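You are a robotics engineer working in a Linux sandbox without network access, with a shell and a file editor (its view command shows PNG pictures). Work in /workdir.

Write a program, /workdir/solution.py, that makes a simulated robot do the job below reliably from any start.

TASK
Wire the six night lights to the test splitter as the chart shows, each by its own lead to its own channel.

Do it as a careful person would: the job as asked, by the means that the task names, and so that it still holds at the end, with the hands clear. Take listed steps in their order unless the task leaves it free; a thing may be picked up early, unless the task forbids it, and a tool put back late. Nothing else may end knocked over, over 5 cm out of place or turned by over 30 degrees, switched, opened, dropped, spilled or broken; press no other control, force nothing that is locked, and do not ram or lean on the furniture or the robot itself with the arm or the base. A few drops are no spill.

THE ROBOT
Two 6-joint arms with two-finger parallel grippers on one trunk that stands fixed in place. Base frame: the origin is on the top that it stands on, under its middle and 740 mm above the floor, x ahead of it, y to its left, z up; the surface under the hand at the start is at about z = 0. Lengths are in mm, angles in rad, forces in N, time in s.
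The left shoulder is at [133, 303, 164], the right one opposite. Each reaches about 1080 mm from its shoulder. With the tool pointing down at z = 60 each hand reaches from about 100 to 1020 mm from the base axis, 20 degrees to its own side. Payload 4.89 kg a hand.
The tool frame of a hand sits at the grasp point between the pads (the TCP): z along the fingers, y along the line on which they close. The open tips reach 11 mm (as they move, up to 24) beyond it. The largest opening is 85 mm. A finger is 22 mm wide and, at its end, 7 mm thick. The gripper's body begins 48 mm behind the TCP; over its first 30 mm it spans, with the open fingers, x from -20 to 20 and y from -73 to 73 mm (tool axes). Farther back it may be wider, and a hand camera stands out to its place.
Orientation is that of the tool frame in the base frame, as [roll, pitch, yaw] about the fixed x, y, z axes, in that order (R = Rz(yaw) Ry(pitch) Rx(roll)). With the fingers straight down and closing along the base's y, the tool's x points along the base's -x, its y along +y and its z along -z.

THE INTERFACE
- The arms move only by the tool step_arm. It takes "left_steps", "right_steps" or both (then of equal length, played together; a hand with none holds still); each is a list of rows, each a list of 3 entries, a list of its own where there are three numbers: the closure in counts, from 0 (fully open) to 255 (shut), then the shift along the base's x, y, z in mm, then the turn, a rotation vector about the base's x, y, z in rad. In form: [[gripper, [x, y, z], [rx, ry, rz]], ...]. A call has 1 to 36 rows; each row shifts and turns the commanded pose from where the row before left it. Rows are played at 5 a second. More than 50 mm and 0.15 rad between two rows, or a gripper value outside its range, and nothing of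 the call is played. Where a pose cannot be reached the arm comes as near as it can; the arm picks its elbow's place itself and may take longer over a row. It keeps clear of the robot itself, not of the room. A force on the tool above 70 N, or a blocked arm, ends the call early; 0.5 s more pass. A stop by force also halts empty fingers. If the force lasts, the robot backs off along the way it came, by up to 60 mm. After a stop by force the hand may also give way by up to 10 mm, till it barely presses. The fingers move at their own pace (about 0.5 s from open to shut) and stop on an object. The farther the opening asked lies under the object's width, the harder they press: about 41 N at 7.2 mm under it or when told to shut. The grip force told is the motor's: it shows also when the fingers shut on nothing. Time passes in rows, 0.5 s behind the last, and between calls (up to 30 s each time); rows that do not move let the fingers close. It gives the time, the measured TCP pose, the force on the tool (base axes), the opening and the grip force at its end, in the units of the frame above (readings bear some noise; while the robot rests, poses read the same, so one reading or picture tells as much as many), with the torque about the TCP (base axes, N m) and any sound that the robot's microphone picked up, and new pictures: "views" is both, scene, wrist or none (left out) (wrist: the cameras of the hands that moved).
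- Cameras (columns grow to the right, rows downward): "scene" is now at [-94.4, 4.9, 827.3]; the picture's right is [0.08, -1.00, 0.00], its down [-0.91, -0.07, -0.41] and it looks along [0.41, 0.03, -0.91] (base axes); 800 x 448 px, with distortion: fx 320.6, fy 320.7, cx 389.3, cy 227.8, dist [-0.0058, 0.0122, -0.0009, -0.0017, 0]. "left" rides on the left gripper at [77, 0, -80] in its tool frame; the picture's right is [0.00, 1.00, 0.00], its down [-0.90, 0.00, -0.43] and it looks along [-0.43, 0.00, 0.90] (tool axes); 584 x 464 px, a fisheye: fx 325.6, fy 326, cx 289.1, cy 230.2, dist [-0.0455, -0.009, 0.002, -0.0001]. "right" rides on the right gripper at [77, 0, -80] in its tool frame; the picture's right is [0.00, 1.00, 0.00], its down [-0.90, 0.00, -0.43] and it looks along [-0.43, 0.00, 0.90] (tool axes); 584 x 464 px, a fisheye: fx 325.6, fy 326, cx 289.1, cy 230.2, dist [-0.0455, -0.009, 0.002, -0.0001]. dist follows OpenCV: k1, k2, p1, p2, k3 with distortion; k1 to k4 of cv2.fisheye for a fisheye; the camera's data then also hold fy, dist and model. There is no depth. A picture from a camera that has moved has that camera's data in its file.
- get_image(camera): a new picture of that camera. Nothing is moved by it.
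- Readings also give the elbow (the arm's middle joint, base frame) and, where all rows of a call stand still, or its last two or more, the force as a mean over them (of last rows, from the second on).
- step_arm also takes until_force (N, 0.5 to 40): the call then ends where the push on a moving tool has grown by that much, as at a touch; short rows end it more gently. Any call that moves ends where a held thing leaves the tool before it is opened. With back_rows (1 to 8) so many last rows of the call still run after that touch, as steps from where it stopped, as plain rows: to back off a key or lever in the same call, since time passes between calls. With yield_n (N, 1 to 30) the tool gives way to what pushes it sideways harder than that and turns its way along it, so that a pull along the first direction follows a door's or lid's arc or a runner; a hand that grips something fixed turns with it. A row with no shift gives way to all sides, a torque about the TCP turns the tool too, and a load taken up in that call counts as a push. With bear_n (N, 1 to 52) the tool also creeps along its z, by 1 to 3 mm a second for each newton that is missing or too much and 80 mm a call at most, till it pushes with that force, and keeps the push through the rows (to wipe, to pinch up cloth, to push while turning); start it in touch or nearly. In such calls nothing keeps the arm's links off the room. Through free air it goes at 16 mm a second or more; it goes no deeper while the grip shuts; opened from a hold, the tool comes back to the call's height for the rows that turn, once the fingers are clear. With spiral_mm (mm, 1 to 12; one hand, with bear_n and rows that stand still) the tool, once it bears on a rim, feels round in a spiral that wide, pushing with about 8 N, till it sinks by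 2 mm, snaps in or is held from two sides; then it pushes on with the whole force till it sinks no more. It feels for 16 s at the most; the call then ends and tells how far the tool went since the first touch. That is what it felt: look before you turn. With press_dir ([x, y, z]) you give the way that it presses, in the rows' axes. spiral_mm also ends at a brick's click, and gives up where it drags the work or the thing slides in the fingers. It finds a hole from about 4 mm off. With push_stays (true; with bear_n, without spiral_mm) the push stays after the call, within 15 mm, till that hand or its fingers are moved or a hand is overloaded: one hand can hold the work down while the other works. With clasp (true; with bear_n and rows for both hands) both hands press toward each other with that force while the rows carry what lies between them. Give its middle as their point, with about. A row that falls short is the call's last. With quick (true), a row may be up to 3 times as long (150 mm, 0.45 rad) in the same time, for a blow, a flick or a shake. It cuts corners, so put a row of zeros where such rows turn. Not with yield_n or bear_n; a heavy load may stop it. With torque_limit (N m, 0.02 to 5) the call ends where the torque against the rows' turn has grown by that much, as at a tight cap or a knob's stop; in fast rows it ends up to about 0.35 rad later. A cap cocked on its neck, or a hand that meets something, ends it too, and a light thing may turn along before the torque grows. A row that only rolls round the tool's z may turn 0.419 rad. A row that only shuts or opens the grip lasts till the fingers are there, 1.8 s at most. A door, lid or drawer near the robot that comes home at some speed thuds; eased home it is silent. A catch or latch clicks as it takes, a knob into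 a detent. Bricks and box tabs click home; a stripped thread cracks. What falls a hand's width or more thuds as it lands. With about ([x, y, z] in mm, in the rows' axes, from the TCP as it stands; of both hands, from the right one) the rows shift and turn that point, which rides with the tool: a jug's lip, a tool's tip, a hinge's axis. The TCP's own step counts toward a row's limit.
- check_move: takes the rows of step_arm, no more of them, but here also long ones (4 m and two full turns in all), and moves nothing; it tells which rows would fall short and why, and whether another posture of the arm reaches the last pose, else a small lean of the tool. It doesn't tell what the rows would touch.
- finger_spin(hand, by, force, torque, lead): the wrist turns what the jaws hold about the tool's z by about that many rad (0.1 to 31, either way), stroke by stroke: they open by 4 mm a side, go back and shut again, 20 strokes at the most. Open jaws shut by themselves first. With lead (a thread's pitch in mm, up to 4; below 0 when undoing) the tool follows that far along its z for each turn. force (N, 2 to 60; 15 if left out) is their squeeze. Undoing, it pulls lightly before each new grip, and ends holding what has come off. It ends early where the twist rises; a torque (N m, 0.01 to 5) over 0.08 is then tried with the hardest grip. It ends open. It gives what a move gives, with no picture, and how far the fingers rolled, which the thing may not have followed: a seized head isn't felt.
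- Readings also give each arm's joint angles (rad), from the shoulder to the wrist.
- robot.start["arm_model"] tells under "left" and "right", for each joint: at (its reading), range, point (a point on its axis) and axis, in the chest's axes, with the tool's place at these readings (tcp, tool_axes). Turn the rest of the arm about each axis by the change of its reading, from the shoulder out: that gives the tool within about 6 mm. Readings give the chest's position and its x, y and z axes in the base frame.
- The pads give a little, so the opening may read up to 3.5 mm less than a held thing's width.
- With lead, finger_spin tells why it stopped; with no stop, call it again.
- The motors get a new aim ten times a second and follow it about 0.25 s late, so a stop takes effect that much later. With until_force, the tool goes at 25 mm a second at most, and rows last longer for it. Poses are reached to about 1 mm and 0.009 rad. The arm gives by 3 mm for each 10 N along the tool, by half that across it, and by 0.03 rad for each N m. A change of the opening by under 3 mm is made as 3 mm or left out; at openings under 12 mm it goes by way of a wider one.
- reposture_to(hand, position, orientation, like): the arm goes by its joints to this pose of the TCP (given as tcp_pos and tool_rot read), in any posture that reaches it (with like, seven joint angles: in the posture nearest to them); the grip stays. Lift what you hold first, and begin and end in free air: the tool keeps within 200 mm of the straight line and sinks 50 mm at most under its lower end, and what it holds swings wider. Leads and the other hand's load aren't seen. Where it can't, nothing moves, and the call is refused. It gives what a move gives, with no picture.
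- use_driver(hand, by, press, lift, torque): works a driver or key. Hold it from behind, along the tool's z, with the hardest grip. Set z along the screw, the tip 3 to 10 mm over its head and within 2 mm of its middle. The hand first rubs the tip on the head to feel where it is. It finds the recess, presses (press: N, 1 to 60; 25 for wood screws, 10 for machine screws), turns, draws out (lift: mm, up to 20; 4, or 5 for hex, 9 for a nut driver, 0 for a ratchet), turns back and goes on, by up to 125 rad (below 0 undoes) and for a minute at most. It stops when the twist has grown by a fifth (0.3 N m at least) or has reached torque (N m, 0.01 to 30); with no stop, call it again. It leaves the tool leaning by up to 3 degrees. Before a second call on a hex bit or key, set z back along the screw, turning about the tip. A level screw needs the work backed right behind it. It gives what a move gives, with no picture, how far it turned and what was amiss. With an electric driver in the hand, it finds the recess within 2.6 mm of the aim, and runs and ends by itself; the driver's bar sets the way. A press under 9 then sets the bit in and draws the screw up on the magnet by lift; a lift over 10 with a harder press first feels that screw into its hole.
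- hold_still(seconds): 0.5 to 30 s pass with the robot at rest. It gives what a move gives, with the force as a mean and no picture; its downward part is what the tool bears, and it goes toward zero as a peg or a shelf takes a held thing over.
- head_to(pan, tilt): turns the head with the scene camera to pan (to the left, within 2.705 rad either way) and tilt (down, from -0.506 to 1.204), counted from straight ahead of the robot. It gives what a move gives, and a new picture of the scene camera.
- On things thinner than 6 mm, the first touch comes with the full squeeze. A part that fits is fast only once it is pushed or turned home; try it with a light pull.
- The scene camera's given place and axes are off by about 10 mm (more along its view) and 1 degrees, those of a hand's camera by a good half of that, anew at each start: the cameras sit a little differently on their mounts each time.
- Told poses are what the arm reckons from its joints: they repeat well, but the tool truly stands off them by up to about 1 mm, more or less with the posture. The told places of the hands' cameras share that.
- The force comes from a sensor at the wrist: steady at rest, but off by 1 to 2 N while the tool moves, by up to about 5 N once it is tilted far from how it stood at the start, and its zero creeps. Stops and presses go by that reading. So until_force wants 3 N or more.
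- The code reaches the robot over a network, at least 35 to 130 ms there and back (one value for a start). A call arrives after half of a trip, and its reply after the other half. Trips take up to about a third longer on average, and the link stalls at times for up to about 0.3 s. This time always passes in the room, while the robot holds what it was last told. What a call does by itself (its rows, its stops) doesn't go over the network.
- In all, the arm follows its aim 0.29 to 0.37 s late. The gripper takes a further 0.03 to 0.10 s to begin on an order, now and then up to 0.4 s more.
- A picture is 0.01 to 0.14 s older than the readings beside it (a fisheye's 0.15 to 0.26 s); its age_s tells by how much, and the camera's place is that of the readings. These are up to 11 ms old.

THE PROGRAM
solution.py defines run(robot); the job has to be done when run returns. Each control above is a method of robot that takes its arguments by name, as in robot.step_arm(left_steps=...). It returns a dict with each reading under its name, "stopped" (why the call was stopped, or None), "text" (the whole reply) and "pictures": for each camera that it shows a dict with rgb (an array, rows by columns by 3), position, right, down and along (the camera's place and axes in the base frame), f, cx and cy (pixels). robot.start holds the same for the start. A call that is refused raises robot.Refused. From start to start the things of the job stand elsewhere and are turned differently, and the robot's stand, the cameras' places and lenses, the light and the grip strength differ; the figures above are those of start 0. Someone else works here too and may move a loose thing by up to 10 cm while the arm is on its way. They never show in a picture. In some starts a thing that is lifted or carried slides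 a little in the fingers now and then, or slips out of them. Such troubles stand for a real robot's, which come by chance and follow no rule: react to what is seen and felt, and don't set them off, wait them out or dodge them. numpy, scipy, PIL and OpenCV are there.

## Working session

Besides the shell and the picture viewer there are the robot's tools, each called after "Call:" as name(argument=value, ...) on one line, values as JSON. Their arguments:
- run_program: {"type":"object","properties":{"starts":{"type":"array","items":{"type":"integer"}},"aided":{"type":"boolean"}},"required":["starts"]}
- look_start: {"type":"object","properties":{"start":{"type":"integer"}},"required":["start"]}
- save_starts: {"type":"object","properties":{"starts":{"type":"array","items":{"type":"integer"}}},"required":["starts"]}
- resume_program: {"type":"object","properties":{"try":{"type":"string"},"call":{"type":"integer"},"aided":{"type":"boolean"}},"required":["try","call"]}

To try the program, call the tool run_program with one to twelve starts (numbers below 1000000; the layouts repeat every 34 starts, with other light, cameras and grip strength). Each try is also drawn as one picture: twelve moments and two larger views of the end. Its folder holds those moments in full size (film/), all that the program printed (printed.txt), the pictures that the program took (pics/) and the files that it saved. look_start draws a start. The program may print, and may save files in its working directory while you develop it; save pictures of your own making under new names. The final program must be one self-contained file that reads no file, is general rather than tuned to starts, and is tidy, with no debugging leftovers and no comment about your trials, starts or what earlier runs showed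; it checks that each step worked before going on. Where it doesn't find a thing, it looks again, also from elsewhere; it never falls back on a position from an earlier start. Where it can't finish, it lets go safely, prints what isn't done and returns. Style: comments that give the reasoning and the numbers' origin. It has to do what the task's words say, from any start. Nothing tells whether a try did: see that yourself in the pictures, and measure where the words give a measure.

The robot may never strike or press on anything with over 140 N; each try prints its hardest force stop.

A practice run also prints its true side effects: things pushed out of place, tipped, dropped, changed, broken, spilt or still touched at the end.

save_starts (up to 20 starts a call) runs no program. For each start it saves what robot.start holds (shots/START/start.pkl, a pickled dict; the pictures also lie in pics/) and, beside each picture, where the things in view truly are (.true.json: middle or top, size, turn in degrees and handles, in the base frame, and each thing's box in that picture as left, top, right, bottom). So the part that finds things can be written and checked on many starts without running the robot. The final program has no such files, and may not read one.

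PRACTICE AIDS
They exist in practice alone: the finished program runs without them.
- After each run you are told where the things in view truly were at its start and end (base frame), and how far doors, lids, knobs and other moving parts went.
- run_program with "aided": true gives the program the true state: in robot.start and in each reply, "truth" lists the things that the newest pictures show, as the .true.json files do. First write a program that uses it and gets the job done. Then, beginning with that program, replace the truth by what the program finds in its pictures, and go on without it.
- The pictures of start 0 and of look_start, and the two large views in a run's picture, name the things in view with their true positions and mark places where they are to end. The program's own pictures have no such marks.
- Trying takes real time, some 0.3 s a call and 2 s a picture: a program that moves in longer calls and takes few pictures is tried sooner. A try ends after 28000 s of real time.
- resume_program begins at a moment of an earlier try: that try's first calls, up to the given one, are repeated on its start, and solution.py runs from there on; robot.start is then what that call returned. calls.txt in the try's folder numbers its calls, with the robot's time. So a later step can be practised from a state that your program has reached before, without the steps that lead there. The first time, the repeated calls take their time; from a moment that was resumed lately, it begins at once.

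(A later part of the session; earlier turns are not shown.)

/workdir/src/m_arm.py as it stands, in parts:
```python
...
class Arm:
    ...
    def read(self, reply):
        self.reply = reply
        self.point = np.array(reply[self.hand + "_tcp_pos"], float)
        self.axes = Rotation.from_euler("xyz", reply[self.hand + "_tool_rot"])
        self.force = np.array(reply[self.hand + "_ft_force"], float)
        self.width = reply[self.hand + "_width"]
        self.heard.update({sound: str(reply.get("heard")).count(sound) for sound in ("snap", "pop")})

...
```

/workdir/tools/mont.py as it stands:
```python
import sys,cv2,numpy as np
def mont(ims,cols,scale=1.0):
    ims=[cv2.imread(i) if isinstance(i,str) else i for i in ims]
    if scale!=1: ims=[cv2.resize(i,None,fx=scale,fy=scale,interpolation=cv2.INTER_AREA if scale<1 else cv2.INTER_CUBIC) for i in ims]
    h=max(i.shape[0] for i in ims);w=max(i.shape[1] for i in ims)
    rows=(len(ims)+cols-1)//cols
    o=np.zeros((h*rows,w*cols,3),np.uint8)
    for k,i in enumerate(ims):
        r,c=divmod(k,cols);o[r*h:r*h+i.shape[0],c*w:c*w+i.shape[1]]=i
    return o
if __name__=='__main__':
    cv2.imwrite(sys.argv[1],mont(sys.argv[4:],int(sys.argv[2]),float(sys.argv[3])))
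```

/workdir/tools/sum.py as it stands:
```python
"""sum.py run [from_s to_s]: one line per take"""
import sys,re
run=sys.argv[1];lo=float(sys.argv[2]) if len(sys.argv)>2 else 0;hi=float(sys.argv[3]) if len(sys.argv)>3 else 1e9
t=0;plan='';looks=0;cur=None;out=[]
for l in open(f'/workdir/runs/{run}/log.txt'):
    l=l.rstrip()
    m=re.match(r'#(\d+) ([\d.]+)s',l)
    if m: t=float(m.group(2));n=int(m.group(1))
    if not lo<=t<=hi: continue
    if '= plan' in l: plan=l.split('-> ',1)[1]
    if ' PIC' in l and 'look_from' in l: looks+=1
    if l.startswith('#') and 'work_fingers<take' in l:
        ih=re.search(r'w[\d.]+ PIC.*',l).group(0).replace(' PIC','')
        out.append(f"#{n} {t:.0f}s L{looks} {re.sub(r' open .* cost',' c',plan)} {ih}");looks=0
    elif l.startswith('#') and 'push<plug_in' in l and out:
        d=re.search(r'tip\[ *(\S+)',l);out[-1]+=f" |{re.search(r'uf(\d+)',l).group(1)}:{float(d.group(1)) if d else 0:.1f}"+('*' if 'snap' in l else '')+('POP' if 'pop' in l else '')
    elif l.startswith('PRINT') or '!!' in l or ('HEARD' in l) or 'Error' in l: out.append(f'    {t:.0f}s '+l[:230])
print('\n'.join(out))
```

```bash
cd /workdir; sed -i "s/elif l.startswith('#') and 'push<plug_in' in l and out:/elif l.startswith('#') and 'push<plug_in' in l and ' uf' in l and out:/" tools/sum.py
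python3 - <<'E'
import re
s=open('/workdir/tools/sum.py').read()
s=s.replace("    elif l.startswith('PRINT')","    elif l.startswith('#') and 'press_flat' in l and out and ('feel<' in l or 'work_f' in l):\n        m=re.search(r' [lr] \\[.* (\\S+) *\\] F.* w([\\d.]+)',l);out[-1]+=f\" ~{'P' if 'press<' in l else 'f' if 'feel<' in l else 'w'}z{m.group(1)}/{m.group(2)}\"+('S' if 'STOP' in l else '')+('!!' if '!!' in l else '')\n    elif l.startswith('PRINT')")
open('/workdir/tools/sum.py','w').write(s)
E
python3 tools/sum.py 019_start64 | cut -c1-330; echo;  python3 tools/sum.py 019_start57 | cut -c1-330
```

```text
#18 48s L3 <left black flat ->1 at [324.  120.5  25.5] yaw 94 tilt 0 c 0.0 land [150. 280.] tc9.8> w16.8 inhand[-2.4 -0.5 19.1] tilt90 |12:4.3 |19:8.5*
#38 107s L2 <left green flat ->3 at [334.3 374.5  25.5] yaw 51 tilt 0 c 0.0 land [ 154. -111.] tc5.7> w16.8 |12:2.8 |19:2.7 |27:2.8 |40:6.2
#56 177s L1 <left green flat ->3 at [334.3 374.5  25.5] yaw 51 tilt 0 c 0.0 land [ 154. -111.] tc5.7> w0.0
#69 199s L2 <left red cord-flat ->None at [248.2 175.4  22.7] yaw 234 tilt 0 c 41.8 land [ 89. -26.] tc7.2> w1.6
    227s #70 226.9s move<carry l [131.7 -25.9 479.8] F[-0.1  0.  -0.3] w1.2 uf6 HEARD thud, thud
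    227s PRINT Trying again: the fingers are 1.2 mm apart, not square on the red lead.
    228s #71 228.3s work_fingers<let_go<free_hands l [131.7 -25.9 479.8] F[-0.3  0.2  0. ] w14.5 HEARD thud, thud
#85 257s L2 <right black round ->None at [141.1 266.7  25.5] yaw 135 tilt 0 c 10.0> w11.5 inhand[-3.7  0.1 19.4] tilt90
#103 299s L2 <left black round ->6 at [327.6 255.4  25.5] yaw 30 tilt 0 c 0.0> w11.5 inhand[-2.  -0.5 19.1] tilt88 ~wz25.1/20.5 ~wz31.5/11.5 ~Pz23.5/11.5S!! ~wz23.5/11.5 |12:4.6 |19:6.8 |27:9.9*
#128 351s L2 <left blue flat ->0 at [341.3 -54.2  25.5] yaw 93 tilt 0 c 0.0 land [292. 440.] tc3.1> w16.8 inhand[-2.7 -0.  19.3] tilt90 |12:3.4 |19:7.9*
#149 432s L2 <right blue round ->8 at [250.7 423.   25.5] yaw 77 tilt 0 c 0.0> w11.5 inhand[-2.  -0.4 19.3] tilt90 |12:8.0 |19:10.1*
#169 475s L2 <right green flat ->3 at [179.4 -29.2  25.5] yaw 101 tilt 0 c 0.0 land [ 154. -174.] tc7.1> w16.8 |12:-0.1 |19:-0.0 |12:-0.0 |19:0.0 |12:0.5 |19:0.5 |12:3.6 |19:4.3 |27:8.8*
#206 561s L2 <right green round ->11 at [188.6 -75.   25.5] yaw -118 tilt 0 c 0.0> w11.5 |12:5.0 |19:8.4*
#227 613s L2 <left red flat ->2 at [115.5 -45.6  25.5] yaw 7 tilt 0 c 0.0 land [308. 485.] tc2.2> w11.3 inhand[ 1.  -1.3 17.1] tilt90
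    613s PRINT Trying again: the fingers are 11.3 mm apart, not square on the red lead.
    628s PRINT Trying again: a finger came down on something.
#251 645s L4 <left yellow flat ->4 at [223.7 -74.6  25.5] yaw 96 tilt 0 c 0.0 land [ 297. -224.] tc2.8> w17.2 inhand[-2.4 -0.5 19.2] tilt90 |12:2.7 |19:3.9 |27:8.4*
#272 706s L2 <left yellow round ->9 at [ 285.  -202.    25.5] yaw -74 tilt 0 c 0.0> w12.0 inhand[-3.7  0.3 19.8] tilt90 |12:4.5 |19:9.1*
#291 746s L2 <left white flat ->5 at [210.4  88.9  25.5] yaw 91 tilt 0 c 0.0 land [ 293. -178.] tc1.9> w16.8 inhand[ 0.9 -0.8 20.1] tilt90 |12:6.3 |19:9.9 |27:11.8*
#312 810s L2 <left white round ->10 at [ 278.4 -155.8   25.5] yaw -109 tilt 0 c 0.0> w12.0 inhand[-3.3  0.2 19.4] tilt90 |12:8.6 |19:10.0*
    843s PRINT Trying again: a finger came down on something.
    856s PRINT Trying again: a finger came down on something.
#353 870s L6 <left red round ->7 at [115.  -45.   25.5] yaw 7 tilt 0 c 18.7 land [225. 136.] tc2.4> w10.8 inhand[-16.3  27.   20.2] tilt90 ~wz25.4/19.6 ~wz32./10.8 ~Pz23.8/10.8 ~wz23.9/10.8
    901s PRINT Trying again: the fingers are 10.8 mm apart, not square on the red lead.
#375 914s L2 <left red flat ->2 at [323.4 182.2  25.5] yaw 1 tilt 0 c 0.0 land [308. 486.] tc2.2> w10.8 inhand[-0.5 -0.5 16.3] tilt90 ~wz25.2/24.8 ~wz31.5/14.7 ~Pz23.7/15.2 ~wz23.8/10.8
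    934s PRINT Trying again: the fingers are 10.8 mm apart, not square on the red lead.
#397 947s L2 <left red flat ->2 at [315.6 158.1  25.5] yaw -4 tilt 0 c 0.8 land [308. 486.] tc2.2> w10.8 inhand[-6.3 -0.4 16.1] tilt90 ~wz25.1/24.8 ~wz31.4/14.7 ~Pz23.5/14.7 ~wz24.1/11.3
    965s PRINT Trying again: the fingers are 11.3 mm apart, not square on the red lead.
#419 978s L2 <left red flat ->2 at [328.9 157.3  25.5] yaw -6 tilt 0 c 2.5 land [308. 486.] tc2.2> w10.8 inhand[-0.5 -0.5 16.8] tilt90 ~wz25.8/24.8 ~wz31.4/14.7 ~Pz23.6/15.2 ~wz23.7/10.8
    996s PRINT Trying again: the fingers are 10.8 mm apart, not square on the red lead.
#441 1009s L2 <left red flat ->2 at [316.5 157.7  25.5] yaw -3 tilt 0 c 10.8 land [308. 486.] tc2.2> w10.8 inhand[-6.1 -1.  17.1] tilt90 ~wz26.1/24.8 ~wz31.4/14.7 ~Pz23.7/14.7 ~wz23.9/10.8
    1028s PRINT Trying again: the fingers are 10.8 mm apart, not square on the red lead.
#463 1041s L2 <left red round ->7 at [220.6  36.   25.5] yaw -47 tilt 0 c 14.2 land [225. 136.] tc2.4> w12.0 inhand[-12.8  -0.6  19.8] tilt90 ~wz25.8/20.5 ~wz32.7/9.7 ~Pz23.7/11.5S!! ~wz23.7/11.5 |12:1.7*
#487 1101s L2 <left red flat ->2 at [206.5 174.7  25.5] yaw -84 tilt 0 c 0.0> w16.8 inhand[-3.3  0.8 19.2] tilt91 ~wz25.2/24.8 ~wz31.2/17.2 ~Pz23.6/16.8 ~wz23.7/16.8 |12:6.5 |19:9.8*
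    1146s PRINT All six lights are wired.

#17 43s L3 <left green flat ->3 at [348.2 667.7  25.5] yaw 119 tilt 0 c 0.0 land [121. 130.] tc8.0> w16.8 |12:1.0 |19:10.1*
#37 121s L2 <left black flat ->1 at [369.9 524.1  25.5] yaw 101 tilt 0 c 0.0 land [296. 786.] tc2.0> w16.8 inhand[-3.6 -0.4 19.5] tilt90 |12:2.4 |19:4.3 |27:7.9 |12:8.5 |19:9.5 |27:10.9 |12:11.0 |19:10.5 |27:12.5 |12:11.9 |19:12.0 |27:12.3 |12:13.0 |19:13.3 |27:15.3 |12:15.3 |19:15.3 |27:16.2 |12:15.4 |19:15.8 |27:16.5 |12:9.7 |
    340s PRINT Trying again: the black flat plug didn't go in.
#144 357s L2 <left blue flat ->0 at [355.9 209.1  25.5] yaw 92 tilt 0 c 0.0 land [ 57. 716.] tc9.0> w16.8 inhand[-2.9 -0.5 19.4] tilt90 |12:5.9 |19:10.0*
#164 436s L2 <left blue round ->8 at [ 79.1 690.7  25.5] yaw 159 tilt 0 c 0.0> w11.5 inhand[-1.9 -0.3 19.9] tilt89 |12:9.4*
#180 477s L2 <left green flat ->3 at [425.8 415.4  52.5] yaw 0 tilt 0 c 14.0 land [308.  76.] tc4.5> w17.1
    479s #181 478.9s move<pull_out l [406.2 415.3  52.2] F[ 0.2  0.4 -0.6] w17.1 HEARD pop |12:4.8 |19:9.2*
#201 542s L2 <left green round ->11 at [293.8 116.   25.5] yaw -58 tilt 0 c 0.0> w11.9 |12:5.9 |19:10.0*
#221 589s L2 <right white flat ->5 at [234.4 385.3  25.5] yaw 102 tilt 0 c 0.0 land [150.  93.] tc3.9> w16.8 inhand[-0.1 -0.8 19.7] tilt90 |12:8.1 |19:11.2 |27:13.2*
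#243 656s L2 <right white round ->10 at [153.1 125.7  25.5] yaw -120 tilt 0 c 2.4> w11.9 inhand[-0.2  0.3 19.1] tilt90 |12:6.5 |19:10.7*
#267 712s L3 <left black cord-flat ->None at [251.7 700.2  22.7] yaw 28 tilt 0 c 37.1> w2.4
#288 740s L3 <left black flat ->1 at [335.8 733.9  25.5] yaw 109 tilt 0 c 0.0 land [233. 679.] tc4.2> w10.8 inhand[-0.6 -1.1 17. ] tilt90 ~wz26./24.8 ~wz31./14.7 ~Pz23.7/15.0 ~wz23.9/10.8
    761s PRINT Trying again: the fingers are 10.8 mm apart, not square on the black lead.
#316 794s L3 <right yellow flat ->4 at [171.9 290.9  25.5] yaw 114 tilt 0 c 0.0 land [292. 153.] tc2.2> w16.8 inhand[-3.4 -0.6 19.8] tilt90 |12:8.2 |19:10.2*
#337 854s L2 <right yellow round ->9 at [276.5 178.8  25.5] yaw -64 tilt 0 c 0.0> w11.9 inhand[-3.8  0.5 19.3] tilt90 |12:5.2 |19:8.0 |27:10.1*
#358 900s L2 <left red flat ->2 at [149.  724.4  25.5] yaw 64 tilt 0 c 0.0 land [102. 715.] tc5.2> w16.8 inhand[-4.2 -0.1 19.3] tilt90 |12:5.5 |19:9.3*
#378 953s L2 <left red round ->7 at [106.5 675.9  25.5] yaw 140 tilt 0 c 1.2> w11.5 inhand[-0.  -1.  19.7] tilt90 |12:9.3 |19:11.9*
#397 994s L2 <left black flat ->1 at [345.  715.1  25.5] yaw 57 tilt 0 c 2.5 land [148. 737.] tc3.2> w11.2 inhand[ 0.1 -0.6 16.5] tilt89 ~wz25.5/24.8 ~wz31.5/14.7 ~Pz23.6/14.7 ~wz23.8/10.8
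    1014s PRINT Trying again: the fingers are 10.8 mm apart, not square on the black lead.
#423 1031s L3 <left black flat ->1 at [323.8 764.7  25.5] yaw 48 tilt 0 c 4.0 land [148. 737.] tc3.2> w11.2 inhand[-8.5 -0.6 16.2] tilt90 ~wz25.1/21.7 ~wz31.2/14.7 ~Pz23.6/15.0 ~wz23.7/10.8
    1050s PRINT Trying again: the fingers are 10.8 mm apart, not square on the black lead.
#445 1062s L2 <left black flat ->1 at [327.2 734.   25.5] yaw 24 tilt 0 c 2.5 land [148. 737.] tc3.2> w11.2 inhand[-1.6  0.1 16.1] tilt90 ~wz25.7/24.8 ~wz31.8/14.7 ~Pz23.9/15.0 ~wz24./10.8
    1080s PRINT Trying again: the fingers are 10.8 mm apart, not square on the black lead.
#467 1093s L2 <left black flat ->1 at [322.9 739.4  25.5] yaw 30 tilt 0 c 10.4 land [148. 737.] tc3.2> w11.2 inhand[-5.6 -0.6 15.3] tilt89 ~wz25.3/24.8 ~wz31.4/14.7 ~Pz23.6/15.0 ~wz23.8/11.2
    1112s PRINT Trying again: the fingers are 11.2 mm apart, not square on the black lead.
#489 1125s L2 <left black round ->6 at [332.2 791.4  25.5] yaw 31 tilt 0 c 12.0 land [148. 665.] tc11.8> w11.9 inhand[-4.  -0.2 20.2] tilt90 ~wz26.2/20.3 ~wz31.3/10.5 ~Pz23.8/11.5 ~wz23.7/11.5 |12:5.4 |19:6.8 |27:11.0*
#516 1198s L2 <left black flat ->1 at [228.4 690.4  25.5] yaw -150 tilt 0 c 0.0> w11.2 inhand[ 0.8  0.4 16.2] tilt90 ~wz25.2/24.8 ~wz31.4/14.7 ~Pz23.9/15.0 ~wz24.2/11.2
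    1222s PRINT Trying again: the fingers are 11.2 mm apart, not square on the black lead.
#538 1234s L2 <left black flat ->1 at [305.4 724.9  25.5] yaw 60 tilt 0 c 14.9> w17.1 inhand[-12.1  -0.4  11.6] tilt54 ~wz26.9/25.2 ~wz30./17.1 ~Pz25.1/16.8 ~wz26.9/16.8 |12:3.2 |19:3.4 |27:3.4 |40:4.3 |12:3.6 |19:3.8 |27:3.7 |40:3.9 |12:3.4 |19:4.9 |27:4.9 |40:6.3
#577 1312s L1 <left black flat ->1 at [305.4 724.9  25.5] yaw 60 tilt 0 c 14.9> w7.7
    1315s #578 1315.4s feel<press<push<press_home l [405.6 477.   50.5] F[ 0.1 -0.2  0.1] w7.7 uf40 STOP HEARD snap
    1326s PRINT All six lights are wired.
```

```bash
cd /workdir; grep -h 'press_flat' runs/019_start*/log.txt | grep 'press<' | cut -c1-140
```

```text
#226 611.9s feel<press<press_flat r [222.5 252.7  25.9] F[-4.1 -4.4 24.1] w16.7 uf40
#227 612.9s press<press_flat r [222.9 251.8  26. ] F[-0.6  0.2 -0.2] w16.7
#272 746.4s feel<press<press_flat l [179.1 146.8  29.2] F[ 0.5 -0.1  0.5] w11.8 uf40 STOP
#299 806.0s feel<press<press_flat l [322.9   6.9  23.8] F[-4.6  3.7 23.8] w15.6 uf40
#300 806.9s press<press_flat l [322.7   7.2  24. ] F[ 0.3 -0.2  0.4] w14.8
#340 872.9s feel<press<press_flat l [310.6  30.2  24.3] F[-1.4  3.8 24.2] w16.7 uf40
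#341 873.9s press<press_flat l [309.3  30.5  24.3] F[0.7 0.  0.1] w16.7
#369 959.1s feel<press<press_flat l [265.6 599.   24.3] F[ 1.3 -0.8  1.5] w11.8 uf40 STOP !!stopped in row 12 (left hand): the force on the 
#21 50.8s feel<press<press_flat l [355.5 367.4  24.6] F[-5.7  3.5 30.8] w16.8 uf40
#22 51.7s press<press_flat l [354.8 367.1  24.8] F[1.1 0.6 0.9] w16.8
#252 664.8s feel<press<press_flat l [325.5 349.3  24.3] F[-3.3 -3.6 30.8] w16.8 uf40
#253 665.7s press<press_flat l [324.1 349.5  24.7] F[ 0.4 -0.9  0.9] w16.8
#278 732.8s feel<press<press_flat l [270.  605.3  30.2] F[-0.1 -1.2  2.3] w11.3 uf40 STOP
#234 571.9s feel<press<press_flat r [332.2 127.7  24.1] F[-3.3 -4.5 20.8] w11.6 uf40
#235 572.7s press<press_flat r [331.2 127.3  24.3] F[0.  0.  0.5] w11.6
#261 642.1s feel<press<press_flat r [ 87.3 153.7  24.7] F[-3.  -5.4 24.8] w16.8 uf40
#262 643.0s press<press_flat r [ 87.2 152.6  24.5] F[-0.1 -0.2 -0.1] w16.8
#357 877.0s feel<press<press_flat l [211.9 691.2  29.5] F[-0.2  0.4  4.2] w11.2 uf40 STOP
#386 980.8s feel<press<press_flat r [ 50.  164.2  25. ] F[-0.4 -2.  23.2] w16.8 uf40
#387 981.9s press<press_flat r [ 49.3 162.8  25.3] F[-0.8  0.4 -1.1] w16.8
#182 535.0s feel<press<press_flat l [327.7 343.9  24.4] F[-5.9 -3.8 31.7] w16.8 uf40
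#183 536.0s press<press_flat l [325.1 344.4  24.3] F[-0.7 -1.6  1.6] w16.8
#209 607.6s feel<press<press_flat l [268.9 606.   24.4] F[-2.8 -6.  30.6] w11.6 uf40
#210 608.5s press<press_flat l [268.9 604.   24.4] F[-0.5 -0.5  1.1] w11.6
#294 825.9s feel<press<press_flat r [152.2 250.6  25.4] F[-0.7 -1.6 21.6] w16.8 uf40
#295 826.8s press<press_flat r [151.3 249.3  25.6] F[ 0.1  0.1 -0.1] w16.8
#320 896.7s feel<press<press_flat r [291.3  47.8  24.1] F[ 0.1 -4.  24.7] w11.6 uf40
#321 898.2s press<press_flat r [289.5  47.1  24.2] F[0.  0.2 0.2] w11.6
#292 747.6s feel<press<press_flat l [335.3 733.6  23.7] F[-2.3 -5.2 25.2] w15.0 uf40
#293 748.6s press<press_flat l [335.1 733.4  23.8] F[-0.4  0.   1.3] w14.7
#401 1001.3s feel<press<press_flat l [344.4 715.   23.6] F[-3.  -5.7 25.3] w14.7 uf40
#402 1002.3s press<press_flat l [344.5 715.1  23.8] F[0.3 0.3 1.3] w14.7
#427 1037.8s feel<press<press_flat l [323.4 764.9  23.6] F[-2.1 -6.  24.6] w15.0 uf40
#428 1038.8s press<press_flat l [323.9 764.3  23.7] F[0.3 0.6 0.8] w14.7
#449 1068.9s feel<press<press_flat l [327.3 734.6  23.9] F[-3.1 -5.6 25. ] w15.0 uf40
#450 1069.9s press<press_flat l [327.4 734.4  24. ] F[ 0.  -0.1  1. ] w14.7
#471 1099.6s feel<press<press_flat l [322.5 739.4  23.6] F[-3.  -5.9 25. ] w15.0 uf40
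#472 1100.6s press<press_flat l [322.6 739.1  23.7] F[0.1 0.  0.8] w14.7
#493 1132.0s feel<press<press_flat l [332.2 792.1  23.8] F[ 1.1 -4.  22.2] w11.5 uf40
#494 1133.7s press<press_flat l [331.8 791.4  23.7] F[ 0.  -0.3  0.1] w11.5
#520 1204.5s feel<press<press_flat l [228.9 690.8  23.9] F[-1.6 -7.4 27.2] w15.0 uf40
#521 1205.5s press<press_flat l [229.  690.9  24.1] F[0.4 0.1 1. ] w14.7
#542 1241.6s feel<press<press_flat l [305.3 723.5  25.1] F[ -5.2 -10.6  33.4] w16.8 uf40
#543 1242.6s press<press_flat l [305.1 723.5  26.7] F[ 0.4 -1.   3.7] w16.8
#244 640.1s feel<press<press_flat l [279.5 619.   24.3] F[ 0.3 -6.3 29.7] w16.8 uf40
#245 641.0s press<press_flat l [277.7 618.   24.5] F[-0.3  0.5 -0.3] w16.8
#281 716.6s feel<press<press_flat l [269.7 658.2  29.7] F[0.3 0.2 3.5] w11.2 uf40 STOP
#309 783.6s feel<press<press_flat l [189.4 749.   24.5] F[ 1.5 -1.5 27.1] w16.8 uf40
#310 784.5s press<press_flat l [188.8 747.5  24.3] F[0.3 1.9 1.5] w16.8
#335 838.7s feel<press<press_flat l [209.3 120.6  24.4] F[-4.   3.5 28.9] w16.8 uf40
#336 839.6s press<press_flat l [209.1 121.3  24.4] F[-0.1  0.6  0.8] w16.8
#363 903.2s feel<press<press_flat l [273.6 108.6  29.6] F[0.7 0.2 1.5] w11.6 uf40 STOP
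#107 305.8s feel<press<press_flat l [327.7 255.1  23.5] F[-0.3 -0.2  1.3] w11.5 uf40 STOP !!stopped in row 9 (left hand): the held thing lef
#357 877.4s feel<press<press_flat l [114.7 -45.4  23.8] F[-1.7  6.1 25.5] w10.8 uf40
#358 878.4s press<press_flat l [114.6 -45.4  23.9] F[ 0.3 -0.5  0.6] w10.8
#379 921.3s feel<press<press_flat l [323.2 182.   23.7] F[-6.5  2.5 26.7] w15.2 uf40
#380 922.3s press<press_flat l [323.3 182.   23.8] F[0.5 0.  0.4] w14.7
#401 953.6s feel<press<press_flat l [315.7 157.8  23.5] F[-5.5  0.6 25.1] w14.7 uf40
#402 954.6s press<press_flat l [315.4 158.5  24.1] F[ 0.2 -0.6 -0.2] w14.7
#423 985.4s feel<press<press_flat l [328.1 157.4  23.6] F[-6.4  2.7 26.5] w15.2 uf40
#424 986.4s press<press_flat l [328.1 157.5  23.7] F[0.4 0.1 0. ] w14.7
#445 1016.5s feel<press<press_flat l [316.9 157.5  23.7] F[-5.   0.4 25.3] w14.7 uf40
#446 1017.5s press<press_flat l [316.5 158.1  23.9] F[ 0.6 -0.9 -0.5] w14.7
#467 1047.9s feel<press<press_flat l [220.9  36.3  23.7] F[-0.6 -0.1  3. ] w11.5 uf40 STOP !!stopped in row 11 (left hand): the force on the
#491 1108.1s feel<press<press_flat l [206.5 174.1  23.6] F[-4.9  1.9 28.3] w16.8 uf40
#492 1109.1s press<press_flat l [206.4 174.9  23.7] F[ 0.9 -0.8  0.3] w16.8
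```

```bash
cd /workdir; awk '/^#36 /,/^#68 /' runs/019_start57/log.txt | cut -c1-250; echo; awk '/^#38 /,/^#57 /' runs/019_start64/log.txt | cut -c1-250
```

```text
#36 119.3s feel<take l [370.5 524.3  25.4] F[ 0.2  0.  -0.1] w24.8 uf6
#37 120.7s work_fingers<take l [370.4 524.3  25.5] F[0.3 0.  0.4] w16.8 PIC inhand[-3.6 -0.4 19.5] tilt90
#38 150.2s move<carry l [337.6 785.1 479.8] F[ 0.   0.  -0.3] w17.1 uf6
#39 155.0s move<_devstep l [398.1 488.7  80.1] F[-0.1  0.6 -0.5] w17.1
#40 156.3s move<carry<sight_socket<plug_in l [405.9 477.7  80.3] F[-0.1  0.5 -0.6] w17.1 uf6 tip[-11.37   0.08  27.58] rot[-0.2  0.1 -0.3]
#41 158.8s feel<sight_socket<plug_in l [404.8 477.4  53.4] F[ 0.6  0.3 -0.1] w17.1 uf8 tip[-12.33   0.07   0.85] rot[-0.  -0.3  0.2] PIC inhand[-7.1 -0.4 26.4] tilt124
   = find_socket 1 [-0.57  0.09] 0.74 Rail(441.98,430.91,-0.00013)
#42 160.2s feel<plug_in l [411.8 477.5  52.6] F[0.2 0.1 0.1] w17.1 uf6 tip[-4.96  0.42 -0.2 ] rot[0.3 0.3 0.7]
#43 162.6s feel<press<push<push<plug_in l [419.2 477.   52.2] F[-1.   0.2 -0.3] w17.1 uf12 STOP tip[ 2.4  -0.36 -0.65] rot[-0.2  0.4  0.5]
#44 164.8s feel<press<push<push<plug_in l [421.3 477.2  51. ] F[-1.2  0.2 -0.2] w16.8 uf19 STOP tip[ 4.32 -0.23 -2.07] rot[-0.2  0.9  0.3]
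#45 167.7s feel<press<push<push<plug_in l [425.  476.9  51.7] F[-0.6  0.8  1.1] w16.8 uf27 STOP tip[ 7.88 -0.45 -1.54] rot[0.  1.3 0.3]
#46 169.6s feel<is_in_mouth<plug_in l [424.7 479.2  52.3] F[-0.2  0.3  0.5] w16.8 uf4 tip[ 7.86  1.97 -0.6 ] rot[0.4 0.5 0.3]
#47 170.6s move<is_in_mouth<plug_in l [425.1 478.1  52. ] F[-0.4  0.3  0.7] w16.8 tip[ 7.98  0.61 -1.24] rot[-0.3  1.3  0.3]
#48 171.8s move<plug_in l [409.1 477.6  51.5] F[1.2 0.9 0.9] w16.8 tip[-7.98  0.33 -1.69] rot[0.2 1.2 0.4]
#49 172.8s feel<plug_in l [411.5 477.2  52.8] F[-0.1  0.5  0.2] w16.8 uf6 tip[-5.16 -0.29  0.13] rot[-0.3 -0.   0.3]
#50 176.2s feel<press<push<push<plug_in l [425.4 477.5  52.6] F[-0.4  0.6  0.4] w16.8 uf12 STOP tip[ 8.5   0.23 -0.37] rot[0.3 0.7 0.3]
#51 178.2s feel<press<push<push<plug_in l [426.6 477.   52.5] F[-1.1  0.3  1.5] w16.8 uf19 STOP tip[ 9.52 -0.37 -0.69] rot[-0.   1.2  0.3]
#52 180.5s feel<press<push<push<plug_in l [428.1 477.3  52.9] F[-0.9  0.7  1.6] w16.8 uf27 STOP tip[10.92 -0.13 -0.41] rot[-0.2  1.5  0.3]
#53 182.5s feel<is_in_mouth<plug_in l [427.4 479.9  53.2] F[ 0.2 -0.1  0.9] w16.8 uf4 tip[10.54  2.55  0.28] rot[-0.   0.6  0.4]
#54 183.5s move<is_in_mouth<plug_in l [427.7 478.   52.7] F[-1.7  1.   1.9] w16.8 tip[10.56  0.75 -0.56] rot[0.3 1.4 0.3]
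#55 184.9s move<plug_in l [409.5 477.6  52.4] F[1.8 0.3 2.1] w16.8 tip[-7.76  0.32 -1.01] rot[0.1 1.7 0.4]
#56 186.1s feel<plug_in l [408.2 477.1  51. ] F[-1.8  0.   3.9] w16.8 uf6 tip[-5.44 -0.26  2.88] rot[ 0.1 -9.9  0.3]
#57 189.7s feel<press<push<push<plug_in l [424.8 476.7  51.8] F[-1.   0.9  3.4] w16.8 uf12 STOP tip[11.02 -0.66  3.43] rot[ 0.  -9.4  0.3]
#58 191.6s feel<press<push<push<plug_in l [424.4 476.3  51.9] F[-1.6  0.2  2.3] w16.8 uf19 STOP tip[10.54 -1.11  3.39] rot[-0.2 -9.1  0.3]
#59 194.0s feel<press<push<push<plug_in l [426.4 477.   51.5] F[-0.6  0.7  2.5] w16.8 uf27 STOP tip[12.51 -0.28  2.94] rot[ 0.1 -9.   0.4]
#60 196.0s feel<is_in_mouth<plug_in l [426.5 479.2  51.5] F[-0.7 -0.8  2.7] w16.8 uf4 tip[12.72  1.93  3.13] rot[ 0.2 -9.4  0.3]
#61 197.0s move<is_in_mouth<plug_in l [426.3 478.3  51.5] F[0.8 0.6 2.7] w16.8 tip[12.41  0.99  2.94] rot[ 0.1 -9.   0.3]
#62 198.4s move<plug_in l [406.5 477.6  51.8] F[2.1 0.7 2.4] w16.8 tip[-7.25  0.2   3.49] rot[-0.3 -9.5  0.4]
#63 199.6s feel<plug_in l [411.3 477.4  51.5] F[1.9 0.4 3. ] w16.8 uf6 tip[-5.36  0.18 -1.17] rot[0.3 0.  0.4]
#64 203.4s feel<press<push<push<plug_in l [429.4 477.4  51.5] F[-0.6  0.6  1.9] w16.8 uf12 STOP tip[11.87  0.01 -2.22] rot[-0.1  2.5  0.3]
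#65 205.3s feel<press<push<push<plug_in l [429.7 477.3  51.8] F[-0.6  0.9  2.5] w16.8 uf19 STOP tip[11.98 -0.17 -2.13] rot[-0.3  3.   0.3]
#66 207.6s feel<press<push<push<plug_in l [430.2 477.   51.7] F[-1.2  1.   3. ] w16.8 uf27 STOP tip[12.34 -0.29 -2.4 ] rot[0.2 3.4 0.3]
#67 209.6s feel<is_in_mouth<plug_in l [430.4 480.1  51.7] F[-0.7 -1.4  3.2] w16.8 uf4 tip[12.89  2.73 -2.  ] rot[-0.   2.4  0.3]
#68 210.6s move<is_in_mouth<plug_in l [430.5 478.4  51.8] F[0.2 2.  3.4] w16.8 tip[12.74  1.14 -2.18] rot[0.4 3.1 0.3]

#38 107.3s work_fingers<take l [334.5 374.6  25.4] F[-0.2 -0.3  0. ] w16.8 PIC
#39 146.6s move<carry l [ 195.9 -111.1  479.4] F[ 0.1  1.  -0.5] w17.2 uf6
#40 151.4s move<_devstep l [398.2 116.6  80.6] F[-0.2 -0.7  0. ] w17.2
#41 152.5s move<carry<sight_socket<plug_in l [405.4 115.8  80.4] F[-0.3  0.  -0.2] w17.2 uf6 tip[-12.61  -0.19  27.98] rot[-0.   0.2 -0.2]
#42 154.9s feel<sight_socket<plug_in l [405.7 115.8  52.4] F[0.2 0.  0.2] w17.2 uf8 tip[-12.31  -0.19  -0.02] rot[-0.   0.2 -0.2] PIC
   = find_socket 3 [0.53 0.  ] 0.82 Rail(442.81,131.39,-0.00301)
#43 156.3s feel<plug_in l [413.9 115.8  52.4] F[-0.2  0.2  0.1] w17.2 uf6 tip[-4.47 -0.07  0.2 ] rot[-0.3 -0.3  0.3]
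#44 158.8s feel<press<push<push<plug_in l [421.3 115.   51.5] F[-1.8  0.4 -0.7] w17.2 uf12 STOP tip[ 2.76 -0.65 -0.92] rot[0.3 0.2 0.3]
#45 160.7s feel<press<push<push<plug_in l [421.3 115.2  51.6] F[-1.3  0.3 -0.6] w17.2 uf19 STOP tip[ 2.7  -0.63 -0.9 ] rot[-0.2  0.4  0.3]
#46 162.8s feel<press<push<push<plug_in l [421.6 114.9  51.8] F[-1.   0.2 -1. ] w17.2 uf27 STOP tip[ 2.82 -0.66 -0.92] rot[0.4 0.9 0.5]
#47 164.2s feel<is_in_mouth<plug_in l [421.1 115.2  51.4] F[-0.4 -1.   0. ] w17.2 uf4 STOP tip[ 2.54 -0.6  -1.05] rot[-0.2  0.3  0.4]
#48 165.2s move<is_in_mouth<plug_in l [421.4 115.1  51.7] F[-4.9  1.3  1.9] w17.2 tip[ 2.57 -0.56 -1.09] rot[0.1 1.1 0.5]
#49 168.5s feel<press<push<push<plug_in l [425.9 114.7  49.5] F[-0.8 -0.7 -2.5] w17.2 uf40 STOP tip[ 6.21 -0.93 -4.3 ] rot[0.2 3.5 0.5]
#50 169.9s work_fingers<let_go<plug_in l [425.3 114.7  50.5] F[ 0.2 -0.3 -0.2] w22.8 tip[ 5.61 -0.88 -3.3 ] rot[0.2 3.5 0.6]
#51 171.1s move<rise<let_go<plug_in l [424.6 115.1 110.3] F[-0.3  0.  -0.8] w22.8 tip[ 4.91 -0.52 56.5 ] rot[0.1 3.5 0.6]
#53 172.6s move<look_from<press_home l [401.4 116.1 109.2] F[ 0.4 -0.4  0. ] w85.1 PIC
#54 173.8s move<take<press_home l [400.9 115.4  79.4] F[ 0.2  0.4 -0.3] w22.1
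#55 175.8s feel<take<press_home l [401.9 115.9  52. ] F[ 0.  -0.5  0.3] w22.1 uf6
#56 177.2s work_fingers<take<press_home l [401.8 115.9  51.9] F[ 0.1 -0.5  0.3] w0.0 PIC
#57 178.7s work_fingers<press_home<_devstep l [401.8 115.8  51.9] F[ 0.1 -0.5  0.2] w22.1
```

```bash
cd /workdir; cat tools/show.py; python3 tools/show.py 019_start57 2 1.0 37 41; cp v/m.png v/a.png; python3 tools/show.py 019_start64 2 1.0 38 42 53 56; cp v/m.png v/b.png
```

```text
"""show.py run cols scale call[@x,y,w,h]... ; run:call also allowed; -1 = last"""
import sys,glob,re
sys.path.insert(0,'/workdir/tools')
from mont import mont
import cv2
def picmap(run):
    fs=[f for f in sorted(glob.glob(f'/workdir/runs/{run}/pics/*.png'),key=lambda f:int(f.split('/')[-1].split('_')[0])) if not f.split('/')[-1].startswith('000')]
    calls=[int(l.split()[0][1:]) for l in open(f'/workdir/runs/{run}/log.txt') if l.startswith('#') and ' PIC' in l]
    return dict(zip(calls,[f[:-4] for f in fs]))
if __name__=='__main__':
    ims=[]
    for n in sys.argv[4:]:
        r=sys.argv[1];crop=None
        if '@' in n: n,crop=n.split('@');crop=list(map(int,crop.split(',')))
        if ':' in n: r,n=n.split(':')
        m=picmap(r);n=max(m) if n=='-1' else int(n)
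        i=cv2.imread(m[n]+'.png')
        if crop: i=i[crop[1]:crop[1]+crop[3],crop[0]:crop[0]+crop[2]].copy()
        cv2.putText(i,f'{r[4:]} {n}',(5,14),0,0.45,(255,0,255),1);ims.append(i)
    cv2.imwrite('/workdir/v/m.png',mont(ims,int(sys.argv[2]),float(sys.argv[3])))
```

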